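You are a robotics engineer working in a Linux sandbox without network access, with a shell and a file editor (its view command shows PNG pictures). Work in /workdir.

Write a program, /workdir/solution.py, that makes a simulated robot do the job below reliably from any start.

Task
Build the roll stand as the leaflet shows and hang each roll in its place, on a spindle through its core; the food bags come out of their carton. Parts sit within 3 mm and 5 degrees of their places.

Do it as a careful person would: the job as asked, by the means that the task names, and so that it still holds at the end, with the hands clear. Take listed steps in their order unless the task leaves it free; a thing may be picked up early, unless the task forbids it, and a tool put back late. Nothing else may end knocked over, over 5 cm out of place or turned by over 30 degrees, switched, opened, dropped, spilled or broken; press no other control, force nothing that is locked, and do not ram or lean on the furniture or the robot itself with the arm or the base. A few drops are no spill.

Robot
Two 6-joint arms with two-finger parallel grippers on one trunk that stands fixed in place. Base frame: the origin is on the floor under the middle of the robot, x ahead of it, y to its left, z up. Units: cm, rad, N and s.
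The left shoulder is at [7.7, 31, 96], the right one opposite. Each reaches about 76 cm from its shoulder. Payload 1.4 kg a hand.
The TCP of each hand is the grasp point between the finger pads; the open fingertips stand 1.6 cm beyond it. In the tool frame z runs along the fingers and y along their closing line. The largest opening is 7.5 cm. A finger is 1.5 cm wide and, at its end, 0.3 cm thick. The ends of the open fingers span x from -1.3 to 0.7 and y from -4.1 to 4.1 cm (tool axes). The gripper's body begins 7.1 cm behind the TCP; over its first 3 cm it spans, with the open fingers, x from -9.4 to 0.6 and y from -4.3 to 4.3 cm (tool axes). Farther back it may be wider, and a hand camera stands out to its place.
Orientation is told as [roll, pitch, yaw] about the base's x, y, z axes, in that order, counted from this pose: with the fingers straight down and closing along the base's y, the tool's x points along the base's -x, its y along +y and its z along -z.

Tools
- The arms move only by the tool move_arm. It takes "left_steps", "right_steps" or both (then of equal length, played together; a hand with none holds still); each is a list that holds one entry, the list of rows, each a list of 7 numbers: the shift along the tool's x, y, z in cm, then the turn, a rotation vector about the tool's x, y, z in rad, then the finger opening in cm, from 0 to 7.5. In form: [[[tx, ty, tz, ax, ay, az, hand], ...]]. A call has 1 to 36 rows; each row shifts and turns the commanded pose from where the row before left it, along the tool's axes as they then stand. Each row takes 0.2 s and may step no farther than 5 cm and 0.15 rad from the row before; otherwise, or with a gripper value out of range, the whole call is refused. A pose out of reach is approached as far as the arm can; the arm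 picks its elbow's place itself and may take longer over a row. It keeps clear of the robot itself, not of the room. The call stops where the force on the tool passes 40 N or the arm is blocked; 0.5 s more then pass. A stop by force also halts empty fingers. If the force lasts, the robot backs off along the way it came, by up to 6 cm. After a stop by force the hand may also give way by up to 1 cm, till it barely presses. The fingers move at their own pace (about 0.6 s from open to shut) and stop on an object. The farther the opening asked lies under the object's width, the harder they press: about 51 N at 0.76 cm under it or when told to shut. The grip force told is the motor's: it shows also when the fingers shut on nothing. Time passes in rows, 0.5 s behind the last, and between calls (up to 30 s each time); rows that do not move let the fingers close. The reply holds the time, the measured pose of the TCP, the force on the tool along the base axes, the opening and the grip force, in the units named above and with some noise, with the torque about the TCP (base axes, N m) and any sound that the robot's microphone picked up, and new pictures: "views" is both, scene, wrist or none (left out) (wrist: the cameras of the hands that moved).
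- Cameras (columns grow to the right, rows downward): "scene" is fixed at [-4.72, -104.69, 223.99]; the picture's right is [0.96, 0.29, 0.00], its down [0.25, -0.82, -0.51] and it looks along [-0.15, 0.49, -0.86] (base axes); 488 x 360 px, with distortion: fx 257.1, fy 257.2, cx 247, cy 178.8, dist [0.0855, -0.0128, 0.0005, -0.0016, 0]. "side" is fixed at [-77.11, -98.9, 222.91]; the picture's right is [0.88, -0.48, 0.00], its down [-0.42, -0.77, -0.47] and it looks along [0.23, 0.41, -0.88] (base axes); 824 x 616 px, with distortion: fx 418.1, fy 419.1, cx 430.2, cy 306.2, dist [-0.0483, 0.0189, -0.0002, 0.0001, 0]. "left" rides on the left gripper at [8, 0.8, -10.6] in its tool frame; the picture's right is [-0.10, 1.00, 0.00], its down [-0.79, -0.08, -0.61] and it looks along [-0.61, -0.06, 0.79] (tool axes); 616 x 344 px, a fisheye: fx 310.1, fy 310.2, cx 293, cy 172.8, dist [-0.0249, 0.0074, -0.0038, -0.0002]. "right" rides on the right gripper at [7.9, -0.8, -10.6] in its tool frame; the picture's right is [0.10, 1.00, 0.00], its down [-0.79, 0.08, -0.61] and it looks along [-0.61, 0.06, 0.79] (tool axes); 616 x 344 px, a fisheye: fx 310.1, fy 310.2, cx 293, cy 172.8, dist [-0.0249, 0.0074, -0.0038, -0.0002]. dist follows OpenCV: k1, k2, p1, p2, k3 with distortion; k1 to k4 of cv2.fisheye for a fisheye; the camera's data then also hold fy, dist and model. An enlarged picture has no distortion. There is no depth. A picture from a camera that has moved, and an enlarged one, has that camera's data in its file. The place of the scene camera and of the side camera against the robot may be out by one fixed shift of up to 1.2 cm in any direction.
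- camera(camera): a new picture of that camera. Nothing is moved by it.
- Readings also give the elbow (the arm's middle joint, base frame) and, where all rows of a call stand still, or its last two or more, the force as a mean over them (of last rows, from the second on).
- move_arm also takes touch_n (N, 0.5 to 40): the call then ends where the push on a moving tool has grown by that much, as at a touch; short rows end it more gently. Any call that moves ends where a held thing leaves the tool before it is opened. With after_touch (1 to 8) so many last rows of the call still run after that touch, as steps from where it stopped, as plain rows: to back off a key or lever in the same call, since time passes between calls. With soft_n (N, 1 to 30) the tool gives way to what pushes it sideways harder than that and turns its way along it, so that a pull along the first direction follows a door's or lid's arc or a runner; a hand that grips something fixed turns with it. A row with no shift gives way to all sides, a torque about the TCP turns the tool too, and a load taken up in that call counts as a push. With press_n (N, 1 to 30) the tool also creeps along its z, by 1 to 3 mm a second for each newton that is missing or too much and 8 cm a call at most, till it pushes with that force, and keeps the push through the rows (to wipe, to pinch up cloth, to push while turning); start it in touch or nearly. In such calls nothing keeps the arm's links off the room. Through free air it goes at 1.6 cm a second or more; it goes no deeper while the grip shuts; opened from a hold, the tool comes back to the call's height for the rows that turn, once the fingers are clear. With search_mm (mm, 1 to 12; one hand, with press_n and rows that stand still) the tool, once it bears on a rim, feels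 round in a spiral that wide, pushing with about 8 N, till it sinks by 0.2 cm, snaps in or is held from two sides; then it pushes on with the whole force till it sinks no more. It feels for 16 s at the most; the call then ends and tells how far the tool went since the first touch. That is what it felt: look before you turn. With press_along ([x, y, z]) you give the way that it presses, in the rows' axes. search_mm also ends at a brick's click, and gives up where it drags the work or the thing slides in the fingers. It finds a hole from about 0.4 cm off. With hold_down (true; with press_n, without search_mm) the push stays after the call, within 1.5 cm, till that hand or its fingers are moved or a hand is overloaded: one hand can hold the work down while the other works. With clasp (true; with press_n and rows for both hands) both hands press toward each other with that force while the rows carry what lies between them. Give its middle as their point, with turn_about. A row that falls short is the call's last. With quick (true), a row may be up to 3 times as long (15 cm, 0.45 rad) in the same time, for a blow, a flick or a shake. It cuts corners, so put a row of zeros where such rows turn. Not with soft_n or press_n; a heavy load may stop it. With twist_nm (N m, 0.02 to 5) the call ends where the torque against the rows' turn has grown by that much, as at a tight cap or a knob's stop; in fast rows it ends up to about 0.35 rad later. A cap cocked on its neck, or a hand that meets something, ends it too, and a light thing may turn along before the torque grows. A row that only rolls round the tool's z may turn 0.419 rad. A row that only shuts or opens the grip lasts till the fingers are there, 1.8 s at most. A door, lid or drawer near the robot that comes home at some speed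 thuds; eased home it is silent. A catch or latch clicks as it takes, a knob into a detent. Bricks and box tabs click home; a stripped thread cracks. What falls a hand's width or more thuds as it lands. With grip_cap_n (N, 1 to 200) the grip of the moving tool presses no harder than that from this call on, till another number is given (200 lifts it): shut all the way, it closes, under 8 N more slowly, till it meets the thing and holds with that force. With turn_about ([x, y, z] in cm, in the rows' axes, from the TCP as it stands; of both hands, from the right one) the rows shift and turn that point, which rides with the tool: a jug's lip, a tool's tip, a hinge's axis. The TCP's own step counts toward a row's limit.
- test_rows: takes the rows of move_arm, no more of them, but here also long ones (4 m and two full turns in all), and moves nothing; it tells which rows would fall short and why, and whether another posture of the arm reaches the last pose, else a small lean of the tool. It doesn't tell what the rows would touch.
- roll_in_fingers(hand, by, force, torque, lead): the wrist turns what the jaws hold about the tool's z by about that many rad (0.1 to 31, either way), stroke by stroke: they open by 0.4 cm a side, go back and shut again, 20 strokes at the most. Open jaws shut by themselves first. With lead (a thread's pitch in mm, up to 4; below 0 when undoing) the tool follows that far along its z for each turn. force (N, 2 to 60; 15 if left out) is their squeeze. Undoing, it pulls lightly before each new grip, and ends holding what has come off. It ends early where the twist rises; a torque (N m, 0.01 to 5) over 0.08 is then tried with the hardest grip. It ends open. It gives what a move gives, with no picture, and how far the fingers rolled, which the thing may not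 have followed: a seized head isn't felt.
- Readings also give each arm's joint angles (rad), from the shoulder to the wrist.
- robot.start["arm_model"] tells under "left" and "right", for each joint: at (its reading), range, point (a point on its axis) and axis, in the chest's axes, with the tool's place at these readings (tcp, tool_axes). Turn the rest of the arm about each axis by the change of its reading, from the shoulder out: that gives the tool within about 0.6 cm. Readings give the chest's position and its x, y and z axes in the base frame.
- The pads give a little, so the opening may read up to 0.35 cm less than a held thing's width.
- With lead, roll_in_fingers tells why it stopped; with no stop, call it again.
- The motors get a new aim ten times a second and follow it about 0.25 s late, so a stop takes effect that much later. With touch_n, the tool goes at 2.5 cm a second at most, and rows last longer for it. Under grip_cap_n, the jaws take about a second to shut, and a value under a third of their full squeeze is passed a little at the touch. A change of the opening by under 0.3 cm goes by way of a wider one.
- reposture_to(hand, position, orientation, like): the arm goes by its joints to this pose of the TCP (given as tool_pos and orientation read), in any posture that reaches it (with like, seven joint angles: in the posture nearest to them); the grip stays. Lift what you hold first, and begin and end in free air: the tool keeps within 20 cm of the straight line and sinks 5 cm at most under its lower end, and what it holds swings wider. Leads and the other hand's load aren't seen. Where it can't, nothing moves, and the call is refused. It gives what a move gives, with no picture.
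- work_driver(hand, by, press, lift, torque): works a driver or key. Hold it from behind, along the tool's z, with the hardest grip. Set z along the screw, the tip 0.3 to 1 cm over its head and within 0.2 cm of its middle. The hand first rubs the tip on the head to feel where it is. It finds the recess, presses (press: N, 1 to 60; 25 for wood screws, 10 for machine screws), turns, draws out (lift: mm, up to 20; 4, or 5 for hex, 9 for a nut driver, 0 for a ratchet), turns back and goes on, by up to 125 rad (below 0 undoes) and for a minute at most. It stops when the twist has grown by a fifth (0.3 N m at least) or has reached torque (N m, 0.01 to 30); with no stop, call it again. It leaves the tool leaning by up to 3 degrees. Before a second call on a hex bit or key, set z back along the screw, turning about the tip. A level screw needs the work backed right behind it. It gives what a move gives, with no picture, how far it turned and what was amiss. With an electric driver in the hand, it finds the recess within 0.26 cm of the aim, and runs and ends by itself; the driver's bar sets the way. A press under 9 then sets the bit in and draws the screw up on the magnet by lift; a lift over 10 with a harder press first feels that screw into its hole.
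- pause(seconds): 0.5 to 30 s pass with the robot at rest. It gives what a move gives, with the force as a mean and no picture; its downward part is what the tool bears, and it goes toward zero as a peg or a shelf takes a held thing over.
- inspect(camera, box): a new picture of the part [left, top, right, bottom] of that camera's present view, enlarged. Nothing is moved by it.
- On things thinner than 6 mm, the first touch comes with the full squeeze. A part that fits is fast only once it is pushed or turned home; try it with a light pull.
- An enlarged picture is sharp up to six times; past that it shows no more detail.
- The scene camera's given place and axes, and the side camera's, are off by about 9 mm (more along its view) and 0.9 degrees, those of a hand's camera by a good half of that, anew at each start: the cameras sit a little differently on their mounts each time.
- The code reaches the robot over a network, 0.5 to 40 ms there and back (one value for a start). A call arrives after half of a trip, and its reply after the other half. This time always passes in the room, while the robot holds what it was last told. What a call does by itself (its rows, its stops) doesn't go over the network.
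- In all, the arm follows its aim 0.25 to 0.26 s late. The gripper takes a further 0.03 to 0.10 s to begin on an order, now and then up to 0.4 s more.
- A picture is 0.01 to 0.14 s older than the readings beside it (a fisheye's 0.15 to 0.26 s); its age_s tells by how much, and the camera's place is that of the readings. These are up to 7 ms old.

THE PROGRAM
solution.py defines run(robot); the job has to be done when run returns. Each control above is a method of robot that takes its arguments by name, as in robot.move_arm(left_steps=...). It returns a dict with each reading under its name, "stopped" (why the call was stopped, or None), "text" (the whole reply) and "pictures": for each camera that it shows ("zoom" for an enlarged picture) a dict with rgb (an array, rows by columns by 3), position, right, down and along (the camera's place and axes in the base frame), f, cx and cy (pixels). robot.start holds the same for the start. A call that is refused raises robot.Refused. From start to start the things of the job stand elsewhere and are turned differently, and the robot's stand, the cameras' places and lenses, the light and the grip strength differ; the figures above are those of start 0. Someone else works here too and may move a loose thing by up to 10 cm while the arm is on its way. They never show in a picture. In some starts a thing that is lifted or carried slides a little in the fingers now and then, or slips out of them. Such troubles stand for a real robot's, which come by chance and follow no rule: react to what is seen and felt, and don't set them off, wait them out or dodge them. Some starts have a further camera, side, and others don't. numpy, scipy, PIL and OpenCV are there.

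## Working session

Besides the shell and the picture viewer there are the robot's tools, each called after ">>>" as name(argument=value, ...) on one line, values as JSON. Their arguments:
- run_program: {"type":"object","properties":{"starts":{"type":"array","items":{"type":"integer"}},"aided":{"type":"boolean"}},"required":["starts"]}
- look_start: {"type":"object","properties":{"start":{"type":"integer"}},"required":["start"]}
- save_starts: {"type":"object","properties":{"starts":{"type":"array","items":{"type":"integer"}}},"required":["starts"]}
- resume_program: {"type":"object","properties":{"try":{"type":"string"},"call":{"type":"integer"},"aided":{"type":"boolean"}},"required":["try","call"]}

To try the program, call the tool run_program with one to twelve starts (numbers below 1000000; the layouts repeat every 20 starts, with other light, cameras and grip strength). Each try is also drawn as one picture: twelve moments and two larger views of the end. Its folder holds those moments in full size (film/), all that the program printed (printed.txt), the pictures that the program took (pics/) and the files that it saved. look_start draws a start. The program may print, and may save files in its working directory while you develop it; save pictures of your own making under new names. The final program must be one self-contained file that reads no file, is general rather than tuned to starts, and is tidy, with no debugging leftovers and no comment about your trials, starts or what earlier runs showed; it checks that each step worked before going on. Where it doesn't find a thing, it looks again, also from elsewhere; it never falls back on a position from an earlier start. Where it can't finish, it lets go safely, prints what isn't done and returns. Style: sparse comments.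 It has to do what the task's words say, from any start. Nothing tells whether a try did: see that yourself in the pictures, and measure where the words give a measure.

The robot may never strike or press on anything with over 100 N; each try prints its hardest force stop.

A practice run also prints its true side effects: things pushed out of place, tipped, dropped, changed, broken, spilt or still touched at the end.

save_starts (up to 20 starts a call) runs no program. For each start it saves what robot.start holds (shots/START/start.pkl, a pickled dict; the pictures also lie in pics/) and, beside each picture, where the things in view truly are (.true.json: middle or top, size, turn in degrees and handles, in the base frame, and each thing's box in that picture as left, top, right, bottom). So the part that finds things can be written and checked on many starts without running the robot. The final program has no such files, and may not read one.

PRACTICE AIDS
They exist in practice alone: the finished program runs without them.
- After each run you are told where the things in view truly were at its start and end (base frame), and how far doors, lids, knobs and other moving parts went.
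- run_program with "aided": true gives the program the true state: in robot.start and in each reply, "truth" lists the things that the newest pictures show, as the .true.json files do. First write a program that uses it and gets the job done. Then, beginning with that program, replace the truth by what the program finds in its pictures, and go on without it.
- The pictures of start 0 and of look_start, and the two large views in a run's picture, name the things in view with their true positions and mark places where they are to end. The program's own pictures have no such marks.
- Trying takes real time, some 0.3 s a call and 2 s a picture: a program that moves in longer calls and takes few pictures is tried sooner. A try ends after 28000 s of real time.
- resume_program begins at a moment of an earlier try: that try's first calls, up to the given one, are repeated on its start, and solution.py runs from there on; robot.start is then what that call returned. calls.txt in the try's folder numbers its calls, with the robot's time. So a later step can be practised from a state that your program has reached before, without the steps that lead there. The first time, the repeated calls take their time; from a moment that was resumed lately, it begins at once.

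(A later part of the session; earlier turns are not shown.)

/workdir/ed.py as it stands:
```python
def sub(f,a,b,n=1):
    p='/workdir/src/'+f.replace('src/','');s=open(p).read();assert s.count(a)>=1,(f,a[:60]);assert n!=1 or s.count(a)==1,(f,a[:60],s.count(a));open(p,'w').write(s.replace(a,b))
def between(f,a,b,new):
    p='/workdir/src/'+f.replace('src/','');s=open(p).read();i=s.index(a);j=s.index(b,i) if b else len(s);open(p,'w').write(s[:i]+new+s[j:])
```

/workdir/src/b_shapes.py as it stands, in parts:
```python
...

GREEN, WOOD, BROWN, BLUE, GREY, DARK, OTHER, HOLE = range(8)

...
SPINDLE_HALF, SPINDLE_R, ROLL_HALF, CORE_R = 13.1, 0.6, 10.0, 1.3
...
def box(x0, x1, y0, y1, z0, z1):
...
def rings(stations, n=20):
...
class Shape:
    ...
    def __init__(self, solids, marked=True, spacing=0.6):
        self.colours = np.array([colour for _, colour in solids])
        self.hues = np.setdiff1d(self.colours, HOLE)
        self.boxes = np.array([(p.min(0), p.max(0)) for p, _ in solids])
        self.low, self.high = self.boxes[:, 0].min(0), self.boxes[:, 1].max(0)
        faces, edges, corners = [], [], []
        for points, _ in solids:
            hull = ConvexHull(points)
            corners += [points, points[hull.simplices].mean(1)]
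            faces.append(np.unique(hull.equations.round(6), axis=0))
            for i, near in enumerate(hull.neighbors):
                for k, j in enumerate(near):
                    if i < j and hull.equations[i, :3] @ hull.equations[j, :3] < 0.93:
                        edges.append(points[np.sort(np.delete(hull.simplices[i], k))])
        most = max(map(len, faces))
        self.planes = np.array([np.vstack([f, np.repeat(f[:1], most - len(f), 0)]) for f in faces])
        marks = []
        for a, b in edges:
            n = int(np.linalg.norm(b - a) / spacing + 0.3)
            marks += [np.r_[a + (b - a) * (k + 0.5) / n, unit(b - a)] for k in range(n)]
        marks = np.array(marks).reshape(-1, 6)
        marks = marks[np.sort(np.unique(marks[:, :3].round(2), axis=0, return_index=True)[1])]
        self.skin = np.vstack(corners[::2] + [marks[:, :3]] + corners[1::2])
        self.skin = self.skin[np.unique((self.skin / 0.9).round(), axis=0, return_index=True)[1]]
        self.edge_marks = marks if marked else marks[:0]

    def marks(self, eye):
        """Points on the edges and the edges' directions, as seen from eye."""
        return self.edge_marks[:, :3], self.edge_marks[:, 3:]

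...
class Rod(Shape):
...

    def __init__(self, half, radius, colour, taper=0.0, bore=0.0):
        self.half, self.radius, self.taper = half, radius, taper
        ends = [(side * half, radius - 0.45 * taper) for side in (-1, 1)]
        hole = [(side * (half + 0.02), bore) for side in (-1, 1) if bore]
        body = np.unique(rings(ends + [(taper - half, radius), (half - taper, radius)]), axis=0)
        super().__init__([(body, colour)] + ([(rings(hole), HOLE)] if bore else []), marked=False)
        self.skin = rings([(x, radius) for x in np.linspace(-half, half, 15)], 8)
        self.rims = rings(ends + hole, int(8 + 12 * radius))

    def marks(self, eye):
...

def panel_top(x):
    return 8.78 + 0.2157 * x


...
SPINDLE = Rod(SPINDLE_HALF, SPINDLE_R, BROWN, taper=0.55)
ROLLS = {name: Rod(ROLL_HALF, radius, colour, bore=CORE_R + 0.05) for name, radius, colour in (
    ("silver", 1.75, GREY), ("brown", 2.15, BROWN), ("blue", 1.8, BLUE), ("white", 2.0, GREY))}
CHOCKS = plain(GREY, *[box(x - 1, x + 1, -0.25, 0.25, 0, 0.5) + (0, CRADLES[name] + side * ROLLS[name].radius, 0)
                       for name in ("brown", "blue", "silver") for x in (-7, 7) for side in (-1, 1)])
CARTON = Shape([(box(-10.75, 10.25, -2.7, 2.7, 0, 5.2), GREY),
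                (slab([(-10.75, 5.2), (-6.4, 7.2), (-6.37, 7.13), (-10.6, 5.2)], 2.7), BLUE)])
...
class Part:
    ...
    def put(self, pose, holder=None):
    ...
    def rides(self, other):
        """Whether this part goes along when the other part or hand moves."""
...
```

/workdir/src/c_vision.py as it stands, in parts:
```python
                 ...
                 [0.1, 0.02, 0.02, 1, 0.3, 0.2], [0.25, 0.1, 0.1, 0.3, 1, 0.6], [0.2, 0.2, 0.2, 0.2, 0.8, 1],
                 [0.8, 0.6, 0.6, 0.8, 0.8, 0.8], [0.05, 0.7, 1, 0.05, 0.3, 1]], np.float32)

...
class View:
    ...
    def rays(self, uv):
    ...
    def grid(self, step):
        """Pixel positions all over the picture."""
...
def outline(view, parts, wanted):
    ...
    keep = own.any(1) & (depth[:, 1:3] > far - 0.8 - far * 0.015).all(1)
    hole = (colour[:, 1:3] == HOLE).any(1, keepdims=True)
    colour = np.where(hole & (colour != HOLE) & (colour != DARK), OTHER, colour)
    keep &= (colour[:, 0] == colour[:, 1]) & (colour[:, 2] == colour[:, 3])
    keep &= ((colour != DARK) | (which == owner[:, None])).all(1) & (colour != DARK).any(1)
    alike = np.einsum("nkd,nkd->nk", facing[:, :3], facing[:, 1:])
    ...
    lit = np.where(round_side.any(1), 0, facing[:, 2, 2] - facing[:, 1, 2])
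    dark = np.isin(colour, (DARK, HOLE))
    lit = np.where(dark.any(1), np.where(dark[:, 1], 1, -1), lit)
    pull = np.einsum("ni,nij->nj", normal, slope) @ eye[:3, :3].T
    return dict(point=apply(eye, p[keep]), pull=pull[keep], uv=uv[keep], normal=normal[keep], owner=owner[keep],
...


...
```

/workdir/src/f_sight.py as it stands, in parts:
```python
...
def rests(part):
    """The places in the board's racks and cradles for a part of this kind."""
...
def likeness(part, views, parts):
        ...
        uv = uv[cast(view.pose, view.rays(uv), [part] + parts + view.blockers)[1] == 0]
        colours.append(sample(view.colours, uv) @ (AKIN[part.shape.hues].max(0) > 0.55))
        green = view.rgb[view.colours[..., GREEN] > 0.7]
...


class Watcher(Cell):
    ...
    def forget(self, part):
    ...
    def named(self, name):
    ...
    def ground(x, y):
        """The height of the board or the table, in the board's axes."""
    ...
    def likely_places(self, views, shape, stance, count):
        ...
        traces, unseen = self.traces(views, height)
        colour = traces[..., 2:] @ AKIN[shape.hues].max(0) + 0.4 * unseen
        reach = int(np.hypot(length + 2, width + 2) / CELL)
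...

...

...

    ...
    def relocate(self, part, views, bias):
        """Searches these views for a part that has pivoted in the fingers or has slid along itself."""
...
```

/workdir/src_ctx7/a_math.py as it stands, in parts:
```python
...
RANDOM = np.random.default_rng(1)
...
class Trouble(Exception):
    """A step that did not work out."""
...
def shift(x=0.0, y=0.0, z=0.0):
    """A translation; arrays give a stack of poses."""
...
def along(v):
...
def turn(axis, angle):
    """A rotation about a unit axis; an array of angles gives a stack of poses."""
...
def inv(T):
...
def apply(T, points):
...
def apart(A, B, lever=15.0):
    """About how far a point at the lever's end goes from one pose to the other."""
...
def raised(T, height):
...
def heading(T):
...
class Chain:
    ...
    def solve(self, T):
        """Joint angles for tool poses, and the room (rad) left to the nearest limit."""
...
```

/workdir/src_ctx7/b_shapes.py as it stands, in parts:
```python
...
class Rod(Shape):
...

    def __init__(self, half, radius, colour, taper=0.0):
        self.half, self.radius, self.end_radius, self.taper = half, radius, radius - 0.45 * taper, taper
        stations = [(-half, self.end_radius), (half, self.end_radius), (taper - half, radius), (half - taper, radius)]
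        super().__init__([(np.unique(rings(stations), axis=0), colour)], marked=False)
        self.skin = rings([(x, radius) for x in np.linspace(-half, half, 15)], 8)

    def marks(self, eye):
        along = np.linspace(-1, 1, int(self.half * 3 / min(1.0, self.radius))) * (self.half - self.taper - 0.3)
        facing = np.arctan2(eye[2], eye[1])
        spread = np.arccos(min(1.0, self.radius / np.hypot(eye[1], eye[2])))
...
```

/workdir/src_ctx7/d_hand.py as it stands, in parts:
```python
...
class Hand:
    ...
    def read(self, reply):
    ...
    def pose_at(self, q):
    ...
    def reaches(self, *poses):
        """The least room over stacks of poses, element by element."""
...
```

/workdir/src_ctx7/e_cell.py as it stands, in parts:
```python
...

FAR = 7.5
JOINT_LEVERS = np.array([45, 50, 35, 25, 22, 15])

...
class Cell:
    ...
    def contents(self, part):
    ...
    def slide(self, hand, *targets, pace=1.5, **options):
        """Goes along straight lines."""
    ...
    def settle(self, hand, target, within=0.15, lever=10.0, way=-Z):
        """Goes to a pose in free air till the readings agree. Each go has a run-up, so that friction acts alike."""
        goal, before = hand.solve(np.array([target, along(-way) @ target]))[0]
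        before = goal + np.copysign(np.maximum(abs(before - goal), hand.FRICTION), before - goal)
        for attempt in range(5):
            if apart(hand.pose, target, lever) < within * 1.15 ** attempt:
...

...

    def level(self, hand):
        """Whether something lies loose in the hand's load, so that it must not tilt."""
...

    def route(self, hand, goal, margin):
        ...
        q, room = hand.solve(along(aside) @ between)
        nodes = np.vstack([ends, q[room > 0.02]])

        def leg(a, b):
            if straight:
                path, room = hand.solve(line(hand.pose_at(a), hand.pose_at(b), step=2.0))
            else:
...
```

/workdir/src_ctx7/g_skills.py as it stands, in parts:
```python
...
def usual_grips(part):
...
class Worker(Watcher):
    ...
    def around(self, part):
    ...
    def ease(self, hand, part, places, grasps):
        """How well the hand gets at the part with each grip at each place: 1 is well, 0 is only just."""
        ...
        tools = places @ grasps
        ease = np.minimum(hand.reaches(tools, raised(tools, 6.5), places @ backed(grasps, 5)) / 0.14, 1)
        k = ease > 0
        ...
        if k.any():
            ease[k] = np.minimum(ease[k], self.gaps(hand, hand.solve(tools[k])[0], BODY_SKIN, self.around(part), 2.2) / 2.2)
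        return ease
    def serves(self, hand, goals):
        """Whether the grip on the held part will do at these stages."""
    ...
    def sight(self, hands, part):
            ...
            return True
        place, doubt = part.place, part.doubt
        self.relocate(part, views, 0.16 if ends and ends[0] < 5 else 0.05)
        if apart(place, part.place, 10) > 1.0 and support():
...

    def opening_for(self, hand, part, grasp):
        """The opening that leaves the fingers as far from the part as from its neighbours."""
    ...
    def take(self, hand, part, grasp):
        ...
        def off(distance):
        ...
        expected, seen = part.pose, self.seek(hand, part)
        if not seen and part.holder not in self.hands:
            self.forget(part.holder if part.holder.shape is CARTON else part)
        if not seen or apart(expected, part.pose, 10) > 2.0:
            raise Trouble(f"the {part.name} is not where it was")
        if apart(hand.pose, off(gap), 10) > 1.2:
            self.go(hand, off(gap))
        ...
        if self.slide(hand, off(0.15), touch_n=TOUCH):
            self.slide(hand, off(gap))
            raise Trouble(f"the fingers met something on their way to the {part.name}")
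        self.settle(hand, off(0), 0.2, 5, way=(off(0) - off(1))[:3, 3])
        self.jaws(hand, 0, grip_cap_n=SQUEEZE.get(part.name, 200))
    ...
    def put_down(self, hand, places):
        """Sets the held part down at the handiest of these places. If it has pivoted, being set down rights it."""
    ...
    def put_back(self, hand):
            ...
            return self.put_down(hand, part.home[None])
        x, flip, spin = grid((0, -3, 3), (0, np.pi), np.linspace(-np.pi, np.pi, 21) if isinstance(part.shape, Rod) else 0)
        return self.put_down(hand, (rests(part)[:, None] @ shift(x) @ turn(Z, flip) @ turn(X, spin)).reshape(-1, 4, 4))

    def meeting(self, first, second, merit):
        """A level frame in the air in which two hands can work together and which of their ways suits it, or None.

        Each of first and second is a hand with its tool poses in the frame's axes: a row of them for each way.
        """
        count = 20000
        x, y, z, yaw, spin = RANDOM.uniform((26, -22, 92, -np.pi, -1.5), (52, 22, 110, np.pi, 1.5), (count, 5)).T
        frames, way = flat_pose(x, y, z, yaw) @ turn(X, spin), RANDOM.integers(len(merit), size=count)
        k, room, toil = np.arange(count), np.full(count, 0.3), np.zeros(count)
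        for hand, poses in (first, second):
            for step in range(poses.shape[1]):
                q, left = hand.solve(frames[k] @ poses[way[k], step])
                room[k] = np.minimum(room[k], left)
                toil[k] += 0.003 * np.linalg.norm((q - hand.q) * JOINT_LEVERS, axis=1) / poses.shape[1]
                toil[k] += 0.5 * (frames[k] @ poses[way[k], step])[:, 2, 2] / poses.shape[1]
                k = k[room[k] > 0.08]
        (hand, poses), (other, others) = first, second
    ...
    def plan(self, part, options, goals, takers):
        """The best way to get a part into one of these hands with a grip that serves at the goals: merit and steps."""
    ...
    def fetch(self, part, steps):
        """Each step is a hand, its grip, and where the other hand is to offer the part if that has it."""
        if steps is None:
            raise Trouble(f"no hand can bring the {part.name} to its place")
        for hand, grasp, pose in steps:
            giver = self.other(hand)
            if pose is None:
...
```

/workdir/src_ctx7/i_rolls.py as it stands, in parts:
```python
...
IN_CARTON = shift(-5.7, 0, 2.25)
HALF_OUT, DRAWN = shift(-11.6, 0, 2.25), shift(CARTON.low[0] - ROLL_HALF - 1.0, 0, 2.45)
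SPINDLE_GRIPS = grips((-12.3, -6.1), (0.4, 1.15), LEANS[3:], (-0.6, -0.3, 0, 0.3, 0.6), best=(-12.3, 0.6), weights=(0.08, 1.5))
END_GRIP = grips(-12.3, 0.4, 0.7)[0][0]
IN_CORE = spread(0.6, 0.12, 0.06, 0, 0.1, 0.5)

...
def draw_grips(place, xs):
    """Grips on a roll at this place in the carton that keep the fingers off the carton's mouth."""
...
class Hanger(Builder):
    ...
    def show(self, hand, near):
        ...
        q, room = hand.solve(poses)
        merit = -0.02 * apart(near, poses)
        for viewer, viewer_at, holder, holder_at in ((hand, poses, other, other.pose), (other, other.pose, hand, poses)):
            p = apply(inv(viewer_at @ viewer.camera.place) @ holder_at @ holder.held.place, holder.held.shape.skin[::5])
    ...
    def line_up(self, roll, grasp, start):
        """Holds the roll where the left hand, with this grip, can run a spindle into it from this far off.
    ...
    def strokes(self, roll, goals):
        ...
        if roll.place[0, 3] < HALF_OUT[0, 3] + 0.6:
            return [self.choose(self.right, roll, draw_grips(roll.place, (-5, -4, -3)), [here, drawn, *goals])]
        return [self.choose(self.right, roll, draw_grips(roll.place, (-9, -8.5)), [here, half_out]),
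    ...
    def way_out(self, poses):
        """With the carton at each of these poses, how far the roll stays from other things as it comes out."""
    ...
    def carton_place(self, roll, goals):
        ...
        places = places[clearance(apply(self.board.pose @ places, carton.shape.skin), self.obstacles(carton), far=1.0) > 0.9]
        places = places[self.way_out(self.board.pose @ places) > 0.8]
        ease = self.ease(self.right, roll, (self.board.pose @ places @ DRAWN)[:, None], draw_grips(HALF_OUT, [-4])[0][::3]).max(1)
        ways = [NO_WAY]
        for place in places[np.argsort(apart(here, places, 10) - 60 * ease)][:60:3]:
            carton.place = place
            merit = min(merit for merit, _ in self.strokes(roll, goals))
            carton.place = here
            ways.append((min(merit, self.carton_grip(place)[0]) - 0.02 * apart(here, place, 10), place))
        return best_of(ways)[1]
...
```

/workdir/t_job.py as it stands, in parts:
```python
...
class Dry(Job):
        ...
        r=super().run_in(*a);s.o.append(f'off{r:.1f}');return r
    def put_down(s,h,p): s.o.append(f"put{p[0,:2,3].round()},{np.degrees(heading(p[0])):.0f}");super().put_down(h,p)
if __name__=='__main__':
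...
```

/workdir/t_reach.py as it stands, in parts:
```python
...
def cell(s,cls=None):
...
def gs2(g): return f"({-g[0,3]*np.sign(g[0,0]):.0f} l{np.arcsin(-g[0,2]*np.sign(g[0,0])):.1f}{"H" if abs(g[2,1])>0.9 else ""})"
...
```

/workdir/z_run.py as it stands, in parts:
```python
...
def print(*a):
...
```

View /workdir/v/a.png

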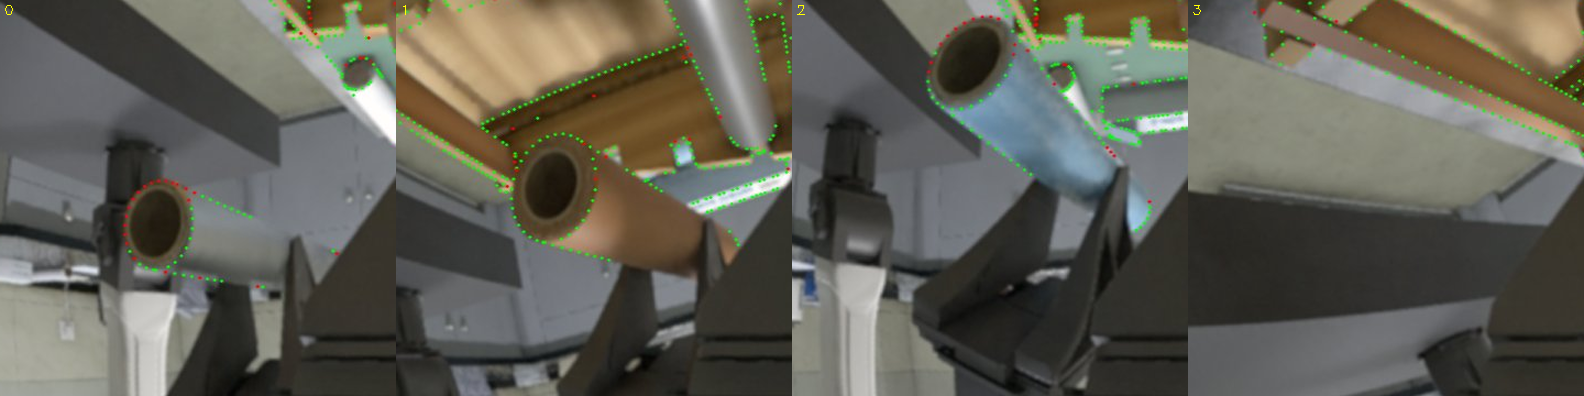

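```bash
cd /workdir && cat > e.py <<'E'
from ed import *
f='b_shapes.py'
sub(f,"OTHER, HOLE = range(8)","OTHER, CARD, HOLE = range(9)")
sub(f,"""        self.colours = np.array([colour for _, colour in solids])
        self.hues = np.setdiff1d(self.colours, HOLE)
""","""        self.colours = np.array([colour for _, colour in solids])
""")
between(f,"    def __init__(self, half, radius, colour, taper=0.0, bore=0.0):","    def marks(self, eye):\n        xs",'''    def __init__(self, half, radius, colour, taper=0.0):
        self.half, self.radius, self.taper = half, radius, taper
        ends = [(side * half, radius - 0.45 * taper) for side in (-1, 1)]
        body = np.unique(rings(ends + [(taper - half, radius), (half - taper, radius)]), axis=0)
        super().__init__([(body, colour)], marked=False)
        self.skin = rings([(x, radius) for x in np.linspace(-half, half, 15)], 8)
        self.rims = rings(ends, int(8 + 12 * radius))

''')
sub(f,"def panel_top",'''class Roll(Rod):
    """Its ends show the card of the core, and the hole in it."""

    def __init__(self, radius, colour):
        super().__init__(ROLL_HALF, radius, colour)
        self.rims = np.vstack([self.rims, rings([(-ROLL_HALF, CORE_R), (ROLL_HALF, CORE_R)], 24)])

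    def cast(self, eye, rays):
        index, far, colour, normal = super().cast(eye, rays)
        hit = eye + rays[index] * np.minimum(far, 999)[:, None]
        end = np.where(np.hypot(hit[:, 1], hit[:, 2]) < CORE_R, HOLE, CARD)
        return index, far, np.where(abs(normal[:, 0]) > 0.9, end, colour), normal


def panel_top''')
between(f,'ROLLS = {name','CHOCKS =','''ROLLS = {"silver": Roll(1.75, GREY), "brown": Roll(2.15, BROWN), "blue": Roll(1.8, BLUE), "white": Roll(2.0, GREY)}
''')
f='c_vision.py'
sub(f,"[0.05, 0.7, 1, 0.05, 0.3, 1]]","[0.1, 0.8, 1, 0.5, 0.9, 1], [0.1, 0.9, 1, 0.1, 0.6, 1]]")
sub(f,"""    hole = (colour[:, 1:3] == HOLE).any(1, keepdims=True)
    colour = np.where(hole & (colour != HOLE) & (colour != DARK), OTHER, colour)
    keep &= (colour[:, 0] == colour[:, 1]) & (colour[:, 2] == colour[:, 3])
""","""    surface = np.where(colour == HOLE, CARD, colour)
    keep &= (surface[:, 0] == surface[:, 1]) & (surface[:, 2] == surface[:, 3])
""")
sub(f,"""    dark = np.isin(colour, (DARK, HOLE))
    lit = np.where(dark.any(1), np.where(dark[:, 1], 1, -1), lit)
""","""    dark = np.isin(colour[:, 1:3], (DARK, HOLE))
    lit = np.where(dark.any(1), np.where(dark[:, 0], 1, -1), lit)
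""")
f='f_sight.py'
sub(f,"AKIN[part.shape.hues]","AKIN[part.shape.colours]")
sub(f,"AKIN[shape.hues]","AKIN[shape.colours]")
E
python3 e.py; python3 t_x.py runs/023_start10/step010.pkl 10 runs/023_start10/pics/011_right.png; python3 -c "
import cv2
a=cv2.imread('/workdir/v/a.png');cv2.imwrite('/workdir/v/a.png',cv2.resize(a[:450,:400],None,fx=1.5,fy=1.5))"
```

```text
[('silver', (57, 0.6888763090083454), (26, 0.9230769230769231)), ('brown', (91, 0.9010989010989011), (40, 0.775)), ('blue', (79, 0.9534941304900644), (26, 0.9066491094773649)), ('white', (55, 0.8909090909090909), (32, 0.8125))]
```

View /workdir/v/a.png

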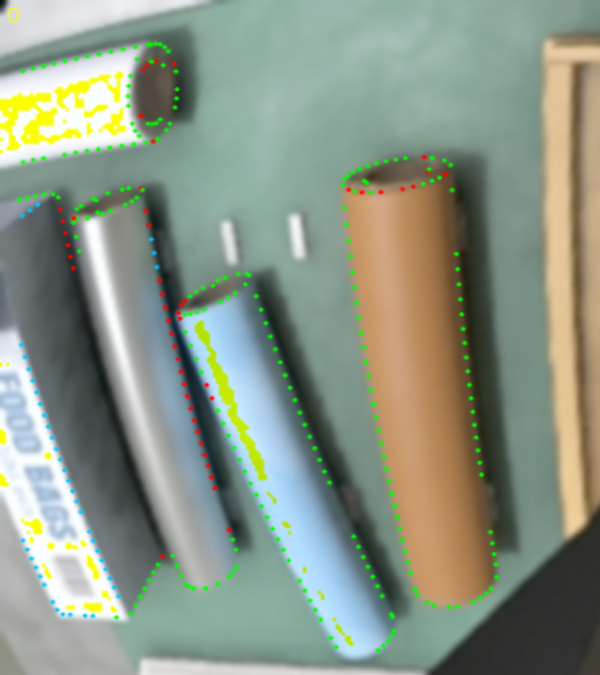

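```bash
cd /workdir && python3 lg.py 023_start16 0 | sed -n 8,30p | cut -c1-130; python3 lg.py 023_start16 2 | awk '/fill rear rail/{f=1} f' | grep -v -E "^[0-9]+ (\*left|\*right|\*base|=SEEN base|fit|jaws|settle)" | sed -n 14,52p | cut -c1-150
```

```text
13 FOUND white (-5.5,-40.7,2.3|0,0,0)
13 STEP t=42
13 TAKE left panel x-4.7 z5.4 l0.6 s0.0
42 STEP t=110
42 TAKE left panel x1.2 z6.6 l0.3 s0.0
68 STEP t=169
68 TAKE left rail x-6.0 z2.1 l0.6 s0.0
72 RELOCATE rail (-0.07,0,0.06|0,0.1,0) -> True -> 1
79 TAKE right rail x-4.5 z2.1 l0.9 s0.0
109 PRINT Setback: the right hand cannot reach along its way.
109 RECOVER 1 t=267
113 STEP t=271
114 PRINT Setback: the right hand cannot reach along its way.
114 RECOVER 2 t=273
118 STEP t=278
119 PRINT Setback: the right hand cannot reach along its way.
119 RECOVER 3 t=279
123 STEP t=284
123 PRINT Setback: no hand can bring the rear rail to its place.
123 RECOVER 4 t=284
127 STEP t=290
127 PRINT Setback: no hand can bring the rear rail to its place.
127 RECOVER 5 t=290
80 go right (27.8,5.3,105.2|-153,48,-75) ->  off (0.08,0.03,-0.16|-0.3,0,-0.2) F 1,2,2 w 7.52
82 seek right rail
83 *rail (-0.02,-0.03,0.05|0.1,-0.2,-0.6) 78:0.99 9:1.00
83 =SEEN rail (-15,11.6,25.3) tilt 18 h 3.5 err (0,0.1,0|-0.7) -> True -> 1
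85 slide right (29.4,5.4,100.6|-152,48,-75) ->  off (0.07,-0.04,0.06|0.2,0.2,0) F -2,-3,-1 w 4.29
88 RELEASE rail (-1.08,0,4.82|162.1,0,-78.2) F 1,1,-2
88 let_go left right
90 slide left (29.2,16,104.8|159,32,72) ->  off (0.04,-0.16,0.29|-0.4,-0.8,-0.5) F -1,1,-2 w 4.31
91 insert right rear rail
91 go right (56.9,-6.8,93.3|-180,52,-91) ->  off (-0.13,-0.18,-0.67|-0.7,0.9,-0.4) F 5,1,0 w 0.71
92 watch left
92 go left (48.8,5.4,93.5|-161,20,-143) ->  off (-0.05,-0.06,-0.09|-0.1,0.2,-0.2) F -6,5,-3 w 4.31
93 align right (12.2,0,15.9|0,-3,-90) 0.50
96 *rail (-0.13,-0.03,0.01|0.1,-0.1,0.4) 145:0.98 40:0.99
96 =SEEN rail (11.6,0.2,16.4) tilt 3 h 4.4 err (0.3,0,0.5|-0.0)
96 align right (12.2,0,14.4|0,-3,-90) 0.20
101 *rail (-0.04,0.02,0.01|0.1,0,-0.1) 151:0.99 37:1.00
101 =SEEN rail (12,-0.1,15.6) tilt 3 h 4.4 err (0.1,0.1,0|-0.4)
105 *rail (0.01,0,0.03|0.1,0.1,0) 152:0.98 38:0.98
105 =SEEN rail (12.1,0.1,16.1) tilt 2 h 4.3 err (0.1,0,0|-0.3)
105 enter right rear rail (12.2,0,10|0,0,-90)
105 slide right ..(57.1,-6.9,87.8|180,51,-91) ->  off (-0.09,-0.08,0.4|0.1,-0.1,0.1) F -4,0,-1 w 0.71
108 *rail (-0.08,0.12,-0.04|0.4,-0.3,-0.6) 127:0.97 28:0.93
108 =SEEN rail (12.2,0,13.1) tilt 0 h 3.2 err (0.2,0.1,-0.1|-0.9)
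108 slide right (57.1,-6.8,92.7|180,51,-91) ->  off (0.02,-0.11,0.02|0,-0.2,0) F 1,0,1 w 0.71
109 align right (12.3,0,15.9|0,-3,-90) 0.50
109 !! settle the right hand cannot reach along its way
109 PRINT Setback: the right hand cannot reach along its way.
109 RECOVER 1 t=267
110 rise left 1.50
111 rise right 1.50
111 seek left rail
112 *rail (0.08,-0.12,0.04|-0.3,0.4,0.6) 147:0.98 39:0.94
112 =SEEN rail (12.1,0,17.4) tilt 0 h 3.3 err (0.1,0,0|-0.2) -> True -> 1
112 seek left base
113 =SEEN rail (12.1,0,17.4) tilt 0 h 3.3 err (0.1,0,0|-0.3) -> True -> 1
113 STEP t=271
113 fill rear rail
113 insert right rear rail
```

```bash
cd /workdir && cat > t_x.py <<'E'
from t_reach import *
for s in range(20):
    c=cell(s,Builder);B=c.base.pose
    for seat,p in zip(c.grooves,c.named('panel')): p.put(B@seat.places[0],c.base)
    r=c.named('rail')[0];G,cost=usual_grips(r);edge=abs(G[:,2,1])>0.7;o=f"{s:2d} {B[:2,3].round()}"
    for h in c.hands:
        P=B@c.notches[0].places[:,None]
        room=h.reaches(P@G,raised(P@G,7)).max(0);e=c.ease(h,r,P,G).max(0)
        for m in (~edge,edge):
            k=np.flatnonzero(m)[np.argmax(np.where(e>0.3,room,room-9)[m])]
            o+=f" | {h.name[0]} {room[k]:5.2f} e{e[k]:5.1f} {gs2(G[k]):10s}"
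    print(o)
E
python3 t_x.py
```

```text
 0 [56.  0.] | l -1.87 e-13.3 (-9 l0.9)  | l  0.38 e  0.3 (0 l-0.0H) | r -1.90 e-13.5 (-9 l0.9)  | r  0.36 e  0.3 (0 l0.0H) 
 1 [43.  6.] | l  0.34 e  0.8 (-6 l0.9)  | l  0.21 e  0.4 (-1 l-0.1H) | r -1.02 e -7.2 (-9 l0.9)  | r  0.49 e  0.3 (1 l-0.0H)
 2 [46. -8.] | l -1.08 e -7.6 (-9 l0.9)  | l  0.40 e  0.3 (0 l0.0H)  | r -1.23 e -8.7 (0 l0.9)   | r  0.24 e  0.4 (-1 l-0.1H)
 3 [52.  2.] | l -1.45 e-10.3 (-9 l0.9)  | l  0.49 e  0.4 (-1 l-0.1H) | r -1.67 e-11.8 (-9 l0.9)  | r  0.47 e  0.3 (0 l0.0H) 
 4 [43. -1.] | l  0.28 e  0.9 (-8 l0.9)  | l  0.41 e  0.4 (-1 l-0.1H) | r  0.04 e  0.6 (-8 l0.9)  | r  0.32 e  0.4 (-1 l-0.1H)
 5 [46.  4.] | l -1.16 e -8.2 (-4 l0.9)  | l  0.31 e  0.4 (-1 l-0.1H) | r -1.05 e -7.4 (-9 l0.9)  | r  0.49 e  0.3 (0 l0.0H) 
 6 [46.  8.] | l -1.10 e -7.8 (-3 l0.9)  | l  0.24 e  0.4 (-1 l-0.1H) | r -1.20 e -8.4 (-9 l0.9)  | r  0.43 e  0.3 (0 l-0.0H)
 7 [ 52. -14.] | l -1.69 e-12.0 (-9 l0.9)  | l  0.45 e -0.6 (1 l-0.1H) | r -1.59 e-11.3 (4 l0.9)   | r  0.30 e  0.4 (-1 l-0.1H)
 8 [48. -3.] | l -1.31 e -9.3 (-9 l0.9)  | l  0.49 e  0.3 (0 l0.0H)  | r -1.17 e -8.3 (-9 l0.9)  | r  0.40 e  0.4 (-1 l-0.1H)
 9 [35. 11.] | l  0.62 e  0.4 (8 l0.9)   | l -0.06 e -1.3 (1 l-0.1H) | r  0.52 e  0.9 (-8 l0.9)  | r  0.47 e  0.3 (0 l-0.0H)
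10 [ 41. -13.] | l  0.06 e  0.7 (-8 l0.9)  | l  0.35 e  0.3 (0 l-0.0H) | r  0.35 e  0.5 (8 l0.9)   | r  0.04 e -0.7 (1 l-0.1H)
11 [51. 11.] | l -1.51 e-10.7 (2 l0.9)   | l  0.30 e  0.4 (-1 l-0.1H) | r -1.53 e-10.8 (-9 l0.9)  | r  0.49 e -0.5 (1 l0.1H) 
12 [46. 12.] | l -1.16 e -8.2 (2 l0.9)   | l  0.20 e -0.6 (1 l-0.1H) | r -1.20 e -8.5 (-9 l0.9)  | r  0.22 e  0.3 (0 l-0.0H)
13 [52.  2.] | l -1.48 e-10.5 (-9 l0.9)  | l  0.49 e  0.3 (0 l0.0H)  | r -1.70 e-12.1 (-9 l0.9)  | r  0.45 e  0.3 (0 l0.0H) 
14 [44. -5.] | l -1.03 e -7.2 (-9 l0.9)  | l  0.49 e  0.4 (-1 l-0.1H) | r  0.26 e  0.9 (-8 l0.9)  | r  0.26 e  0.4 (-1 l-0.1H)
15 [47. -6.] | l -1.07 e -7.6 (-9 l0.9)  | l  0.48 e  0.3 (0 l0.0H)  | r  0.94 e  0.9 (-2 l0.7)  | r -0.02 e -7.9 (1 l0.2H) 
16 [45. -3.] | l -1.06 e -7.4 (-9 l0.9)  | l  0.48 e  0.4 (-1 l-0.1H) | r -1.01 e -0.1 (-9 l0.9)  | r  0.34 e  0.4 (-1 l-0.1H)
17 [54.  0.] | l -1.75 e-12.4 (-9 l0.9)  | l  0.44 e  0.3 (0 l0.0H)  | r -1.75 e-12.4 (-9 l0.9)  | r  0.43 e  0.3 (0 l0.0H) 
18 [51.  3.] | l -1.38 e -9.8 (-9 l0.9)  | l  0.49 e  0.3 (0 l0.0H)  | r -1.67 e-11.8 (-9 l0.9)  | r  0.47 e  0.3 (0 l-0.0H)
19 [34. -5.] | l  0.66 e  0.9 (-8 l0.9)  | l  0.30 e  0.4 (-1 l-0.1H) | r  0.69 e  1.0 (-3 l0.9)  | r  0.07 e -0.2 (1 l-0.1H)
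```

```bash
cd /workdir && cat > e.py <<'E'
from ed import *
f='e_cell.py'
sub(f,"""        goal, before = hand.solve(np.array([target, along(-way) @ target]))[0]
        before = goal + np.copysign(np.maximum(abs(before - goal), hand.FRICTION), before - goal)
""","""        (goal, before), room = hand.solve(np.array([target, along(-way) @ target]))
        before = goal + np.copysign(np.maximum(abs(before - goal), hand.FRICTION), before - goal) * (room[1] > 0.01)
""")
sub(f,"""    def level(self, hand):""",'''    def overhang(self, poses):
        """How far these poses are from the part of the table on which a falling thing would stay."""
        return np.maximum(SAFE_X - (inv(self.board.pose) @ poses)[..., 0, 3], 0)

    def level(self, hand):''')
sub(f,"FAR = 7.5\n","FAR, SAFE_X = 7.5, -12.0\n")
sub(f,"""        nodes = np.vstack([ends, q[room > 0.02]])
""","""        nodes = np.vstack([ends, q[room > 0.02]])
        if hand.held:
            overhang = self.overhang(hand.pose_at(nodes) @ hand.held.place)
            nodes = nodes[overhang < overhang[:2].max() + 1 + 8 * max(2 - margin, 0)]
""")
f='g_skills.py'
sub(f,"raised(tools, 6.5)","raised(tools, 8.0)")
sub(f,"self.around(part), 2.2) / 2.2)","self.around(part), 1.8) / 1.8)")
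sub(f,"""        x, y, z, yaw, spin = RANDOM.uniform((26, -22, 92, -np.pi, -1.5), (52, 22, 110, np.pi, 1.5), (count, 5)).T
""","""        x, y, z, yaw, spin = RANDOM.uniform((26, -22, 86, -np.pi, -1.5), (54, 24, 108, np.pi, 1.5), (count, 5)).T
""")
sub(f,"""        k, room, toil = np.arange(count), np.full(count, 0.3), np.zeros(count)
""","""        k, room, toil = np.arange(count), np.full(count, 0.25), 0.05 * z + 0.15 * self.overhang(frames)
""")
sub(f,"""                q, left = hand.solve(frames[k] @ poses[way[k], step])
                room[k] = np.minimum(room[k], left)
                toil[k] += 0.003 * np.linalg.norm((q - hand.q) * JOINT_LEVERS, axis=1) / poses.shape[1]
                toil[k] += 0.5 * (frames[k] @ poses[way[k], step])[:, 2, 2] / poses.shape[1]
""","""                tools = frames[k] @ poses[way[k], step]
                q, left = hand.solve(tools)
                room[k] = np.minimum(room[k], left)
                travel = np.linalg.norm((q - hand.q) * JOINT_LEVERS, axis=1)
                toil[k] += (0.003 * travel + 0.5 * tools[:, 2, 2] + 0.1 * self.overhang(tools)) / poses.shape[1]
""")
sub(f,"count = 20000","count = 40000")
sub(f,"[:300]:","[:600]:")
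f='i_rolls.py'
sub(f,"merit = -0.02 * apart(near, poses)\n","merit = -0.02 * apart(near, poses) - 0.1 * self.overhang(poses @ hand.held.place)\n")
sub(f,"HALF_OUT, DRAWN = shift(-11.6, 0, 2.25)","HALF_OUT, DRAWN = shift(-9.8, 0, 2.25)")
sub(f,"(-5, -4, -3)","SECOND_XS",2)
sub(f,"IN_CORE =","SECOND_XS = (-6.5, -6, -5.5, -5, -4.5, -4)\nIN_CORE =")
sub(f,"draw_grips(HALF_OUT, [-4])","draw_grips(HALF_OUT, [-5.5])")
sub(f,"""        places = places[self.way_out(self.board.pose @ places) > 0.8]
""","""        places = places[self.way_out(self.board.pose @ places) > 0.8]
        feet = apply(places, box(CARTON.low[0], CARTON.high[0], -2.7, 2.7, 0, 0))
        places = places[(self.ground(feet[..., 0] - 0.5, feet[..., 1] - 0.5) == 0).all(1)]
""")
sub(f,"""        for place in places[np.argsort(apart(here, places, 10) - 60 * ease)][:60:3]:
""","""        toil = 0.02 * apart(here, places, 10) + 0.1 * self.overhang(self.board.pose @ places @ DRAWN)
        for k in np.argsort(toil - 1.2 * ease)[:60:3]:
            place = places[k]
""")
sub(f,"- 0.02 * apart(here, place, 10), place))","- toil[k], place))")
E
python3 e.py; python3 - <<'E'
s=open('/workdir/t_job.py').read()
s=s.replace("    def put_down(s,h,p)","    def meeting(s,*a):\n        r=super().meeting(*a)\n        if r: s.site=inv(s.board.pose)@r[0]\n        return r\n    def line_up(s,*a):\n        r=super().line_up(*a);s.o.append('@%.0f,%.0f,%.0f/%.0f'%(*s.site[:3,3],np.degrees(heading(s.site))));return r\n    def put_down(s,h,p)")
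open('/workdir/t_job.py','w').write(s)
E
time ./dry.sh 0 2 5 9 11 16 19 15
```

```text
0 L:pa(-5 l.8) L:pa(1 l.4) L:ra(4 l.3) R:ra(0 l0H) L:ra(0 l.2) R:si(-2 l.3) L:sp(-12 l.6) @-6,-10,19/105 R:br(-3 l.4) L:sp(-12 l.6) @-11,-19,19/90 R:bl(-3 l.4) L:sp(-12 l.6) @-11,-16,20/88 R:wh(-8 l.4) R:wh(-6 l.1) L:sp(-12 l.8) @-5,-21,17/90 | rows 1861 calls 242 looks 56 26s
2 L:pa(1 l.3) R:pa(1 l.4) L:pa(1 l.3) L:ra(4 l.0) R:ra(-1 l-0.1H) L:ra(0 l.2) R:si(-1 l.4) L:sp(-12 l.4) @-4,-11,18/71 off0.4 R:br(-3 l.4) L:sp(-12 l.4) @-7,-12,18/72 R:bl(-3 l.4) L:sp(-6 l.5) @-10,4,16/95 off6.1 @-7,-2,18/83 L:sp(-12 l.7) R:wh(-8 l.4) R:wh(-5 l.3) L:sp(-6 l.7) @-7,-12,19/76 off5.9 @-10,-4,15/85 L:sp(-12 l.7) | rows 2007 calls 283 looks 62 40s
5 L:pa(1 l.5) L:pa(1 l.3) L:ra(4 l.1) R:ra(0 l0H) L:ra(0 l.2) R:si(-1 l.4) L:sp(-12 l.6) @-2,-22,15/110 R:br(-3 l.4) L:sp(-12 l.6) @-6,-23,16/91 R:bl(-3 l.4) L:sp(-12 l.6) @-11,-23,18/75 R:ca(-2 l.2) put[  6. -37.],27 R:wh(-8 l.4) R:wh(-5 l.3) L:sp(-12 l.6) @-2,-21,21/91 R:ca(-2 l.2) put[  0. -41.],0 | rows 2047 calls 272 looks 60 34s
9 L:pa(1 l.3) L:pa(1 l.3) L:ra(0 l.3) L:ra(0 l.2) R:si(-1 l.4) L:sp(-6 l.1) @-7,-8,17/87 off6.4 @5,-12,18/96 L:sp(-12 l.7) R:br(-3 l.4) L:sp(-6 l.1) @14,-18,22/59 off6.4 @15,-24,19/107 L:sp(-12 l.7) R:bl(-3 l.4) L:sp(-6 l.1) @-3,-16,17/76 off6.8 @-10,-32,15/95 L:sp(-12 l.7) R:ca(-2 l.2) put[ -0. -32.],73 R:wh(-8 l.4) R:wh(-6 l.1) L:sp(-6 l.1) @-7,-24,19/62 off6.4 @-6,-23,17/89 L:sp(-12 l.7) R:ca(-2 l.2) put[  0. -41.],0 | rows 2245 calls 314 looks 63 47s
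11 L:pa(1 l.5) L:pa(1 l.4) L:ra(-9 l.9) R:ra(8 l.2) L:ra(1 l0H) L:ra(0 l.2) R:si(-2 l.3) L:sp(-12 l.6) @-10,-23,15/98 R:br(-3 l.4) L:sp(-12 l.6) @-10,-33,16/72 R:bl(-3 l.4) L:sp(-12 l.6) @4,-25,18/101 R:wh(-3 l.4) L:sp(-12 l.8) @-6,-30,15/96 | rows 1924 calls 240 looks 54 39s
16 L:pa(-1 l.7) L:pa(1 l.3) L:ra(4 l.0) R:ra(0 l0H) L:ra(0 l.2) R:si(-3 l.4) L:sp(-12 l.4) @-11,-10,16/91 off0.1 R:br(-3 l.4) L:sp(-12 l.4) @-3,-13,18/94 R:bl(-2 l.4) L:sp(-12 l.4) @-4,-16,18/109 off0.4 R:ca(-2 l.2) put[  6. -37.],22 R:wh(-8 l.4) R:wh(-5 l.3) L:sp(-6 l.5) @-1,-5,19/111 off6.1 @-1,-11,20/108 L:sp(-12 l.7) R:ca(-2 l.2) put[  0. -41.],0 | rows 2095 calls 287 looks 61 36s
19 L:pa(1 l.6) L:pa(1 l.3) L:ra(0 l.6) L:ra(0 l.2) R:sp(-4 l.1) L:sp(-12 l.6) R:si(-3 l.0) @18,-6,20/100 R:sp(0 l.7) L:sp(-12 l.6) R:br(-3 l.2) @-2,-14,18/95 R:sp(-2 l.3) L:sp(-12 l.7) R:bl(-3 l.2) @-3,-10,16/100 R:sp(-2 l.3) L:sp(-12 l.8) R:wh(-0 l0) @16,-7,23/125 off0.2 | rows 2023 calls 265 looks 56 46s
15 L:pa(1 l.3) L:pa(-6 l.9) L:ra(-6 l.9) R:ra(-4 l.4) L:ra(0 l.2) R:si(-1 l.4) L:sp(-12 l.6) @-3,-15,20/98 R:br(-3 l.4) L:sp(-12 l.6) @-5,-10,22/82 R:bl(-3 l.4) L:sp(-12 l.6) @-11,-14,20/91 R:wh(-8 l.4) R:wh(-5 l.3) L:sp(-6 l.1) @-10,-6,20/91 off7.4 @-8,3,18/106 L:sp(-12 l.7) | rows 1970 calls 256 looks 57 44s
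real	2m53.505s
user	5m15.660s
sys	0m9.581s
```

```bash
cd /workdir && cat > e.py <<'E'
from ed import *
f='g_skills.py'
sub(f,"""        if not seen and part.holder not in self.hands:
            self.forget(part.holder if part.holder.shape is CARTON else part)
        if not seen or apart(expected, part.pose, 10) > 2.0:
""","""        if not seen or apart(expected, part.pose, 10) > 2.0:
            self.mistrust(part)
""")
sub(f,"""            self.slide(hand, off(gap))
            raise Trouble(f"the fingers met something""","""            self.slide(hand, off(gap))
            self.mistrust(part)
            raise Trouble(f"the fingers met something""")
sub(f,"""            self.slide(hand, off(gap))
            raise Trouble(f"the fingers did not close""","""            self.slide(hand, off(gap))
            self.mistrust(part)
            raise Trouble(f"the fingers did not close""")
sub(f,"""    def opening_for(self""",'''    def mistrust(self, part):
        """Has a part that lies about looked for anew, along with the carton that it is in."""
        if part in self.things and not any(part.rides(hand) for hand in self.hands):
            self.forget(part.holder if part.holder.shape is CARTON else part)

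    def opening_for(self''')
sub(f,"""        place, doubt = part.place, part.doubt
        self.relocate(""","""        if part.holder.name == "carton":
            return bool(ends)
        place, doubt = part.place, part.doubt
        self.relocate(""")
sub(f,"""        if steps is None:
            raise Trouble(f"no hand can bring the {part.name} to its place")
""","""        if steps is None:
            self.mistrust(part)
            raise Trouble(f"no hand can bring the {part.name} to its place")
""")
between(f,"        x, flip, spin = grid((0, -3, 3)","    def meeting",'''        x, flip, spin = grid((0, -3, 3), (0, np.pi), np.linspace(-np.pi, np.pi, 21) if isinstance(part.shape, Rod) else 0)
        places = (rests(part)[:, None] @ shift(x) @ turn(Z, flip) @ turn(X, spin)).reshape(-1, 4, 4)
        if seen and not self.contents(part) and not self.serves(hand, [self.board.pose @ places]):
            hand = self.fetch(part, self.plan(part, usual_grips(part), [self.board.pose @ places[x[0]::7]], self.hands)[1])
        return self.put_down(hand, places)

''')
E
python3 lg.py 023_start5 2 | awk '/hang right silver/{f=1} /audit silver/{if(f) exit} f' | grep -v -E "^[0-9]+ (\*left|\*right|\*base|=SEEN base|=TRUE base|jaws)" | cut -c1-140
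```

```text
168 hang right silver roll
168 go right (51.9,3.1,91.4|-155,22,-85)
168 park left ->  off (-0.36,-0.12,-0.48|-0.2,0.9,0) F -6,-4,-2 w 3.51
170 watch left
170 go left (49.2,24.3,91.8|-166,10,-135) ->  off (0.12,0.18,0.05|-0.2,0.4,0) F -5,0,0 w 4.65
171 align right (8.4,0,15.1|0,0,90) 0.40
171 settle right (51.9,3.1,90.1|-155,22,-85) 0.40 14
173 fit37 0.7s 347:0.94 375:0.93
173 *silver (-0.16,-0.01,0|0,-0.3,0.2) 91:0.74 38:0.66
173 =SEEN silver (8,2.3,14.7) tilt 22 h 4.9 err (-0.1,-0.1,0.1|0.0)
173 =SEEN spindle (8.1,2.5,14) tilt 67 h 1.9 err (-0.1,-0.1,0.2|-0.2)
173 settle right (51.8,2.9,89.5|-155,22,-85) 0.15
175 slide right (51.9,3,85.8|-155,22,-85) ->  off (0.21,0.04,0.45|0.2,-0.2,-0.1) F 2,1,-1 w 3.51
177 fit38 0.9s 332:0.86 401:0.92
177 *spindle (0.17,0,-0.03|0,0.1,0) 20:0.80 9:1.00
177 *silver (0.06,-0.01,0.03|0,-0.4,0) 70:0.66 32:0.59
177 =SEEN silver (8.2,2.4,11.1) tilt 23 h 5.0 err (-0.1,-0.1,0.2|0.0)
177 =SEEN spindle (8,2.6,10.7) tilt 75 h 1.5 err (0,0,0|0.1)
177 slide right (51.9,3.4,85.8|-155,21,-85) ->  off (0.15,-0.03,0.55|0.4,-0.3,0) F -2,-2,0 w 3.51
178 slide right (52.1,3.3,87.5|-155,22,-85) ->  off (0.09,0.03,0.16|0,0.1,0) F -1,-1,-3 w 3.51
179 settle right (51.9,3.1,86.9|-155,21,-85) 0.10 3
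181 slide right (51.9,3.1,85.8|-155,21,-85) ->  off (0.24,-0.06,0.44|0.3,-0.2,-0.1) F 2,2,1 w 3.51
183 fit39 0.9s 332:0.85 390:0.93
183 *spindle (0.15,0,-0.03|0,0.1,0) 17:0.81 7:0.86
183 *silver (-0.01,0,0.02|0,-0.2,0) 67:0.66 29:0.59
183 =SEEN silver (8.3,2.4,11) tilt 23 h 5.0 err (-0.1,0,0.2|0.0)
183 =SEEN spindle (8,2.5,10.7) tilt 45 h 1.7 err (0,0,0|0.1)
183 settle right (51.9,3.2,85.4|-155,21,-85) 0.08 2
188 slide right (51.9,3.2,85.1|-155,21,-85) ->  off (0.03,-0.07,0.18|-0.1,0.1,0.1) F 0,0,-1 w 3.51
189 RELEASE silver (8.43,-0.07,10.32|-0.1,0.2,90.1) F 0,0,-1
189 let_go right base
191 slide right (50,3.2,89.9|-155,21,-85) ->  off (0.29,0.32,0.65|0.8,-0.9,0.7) F 0,-1,-2 w 4.51
```

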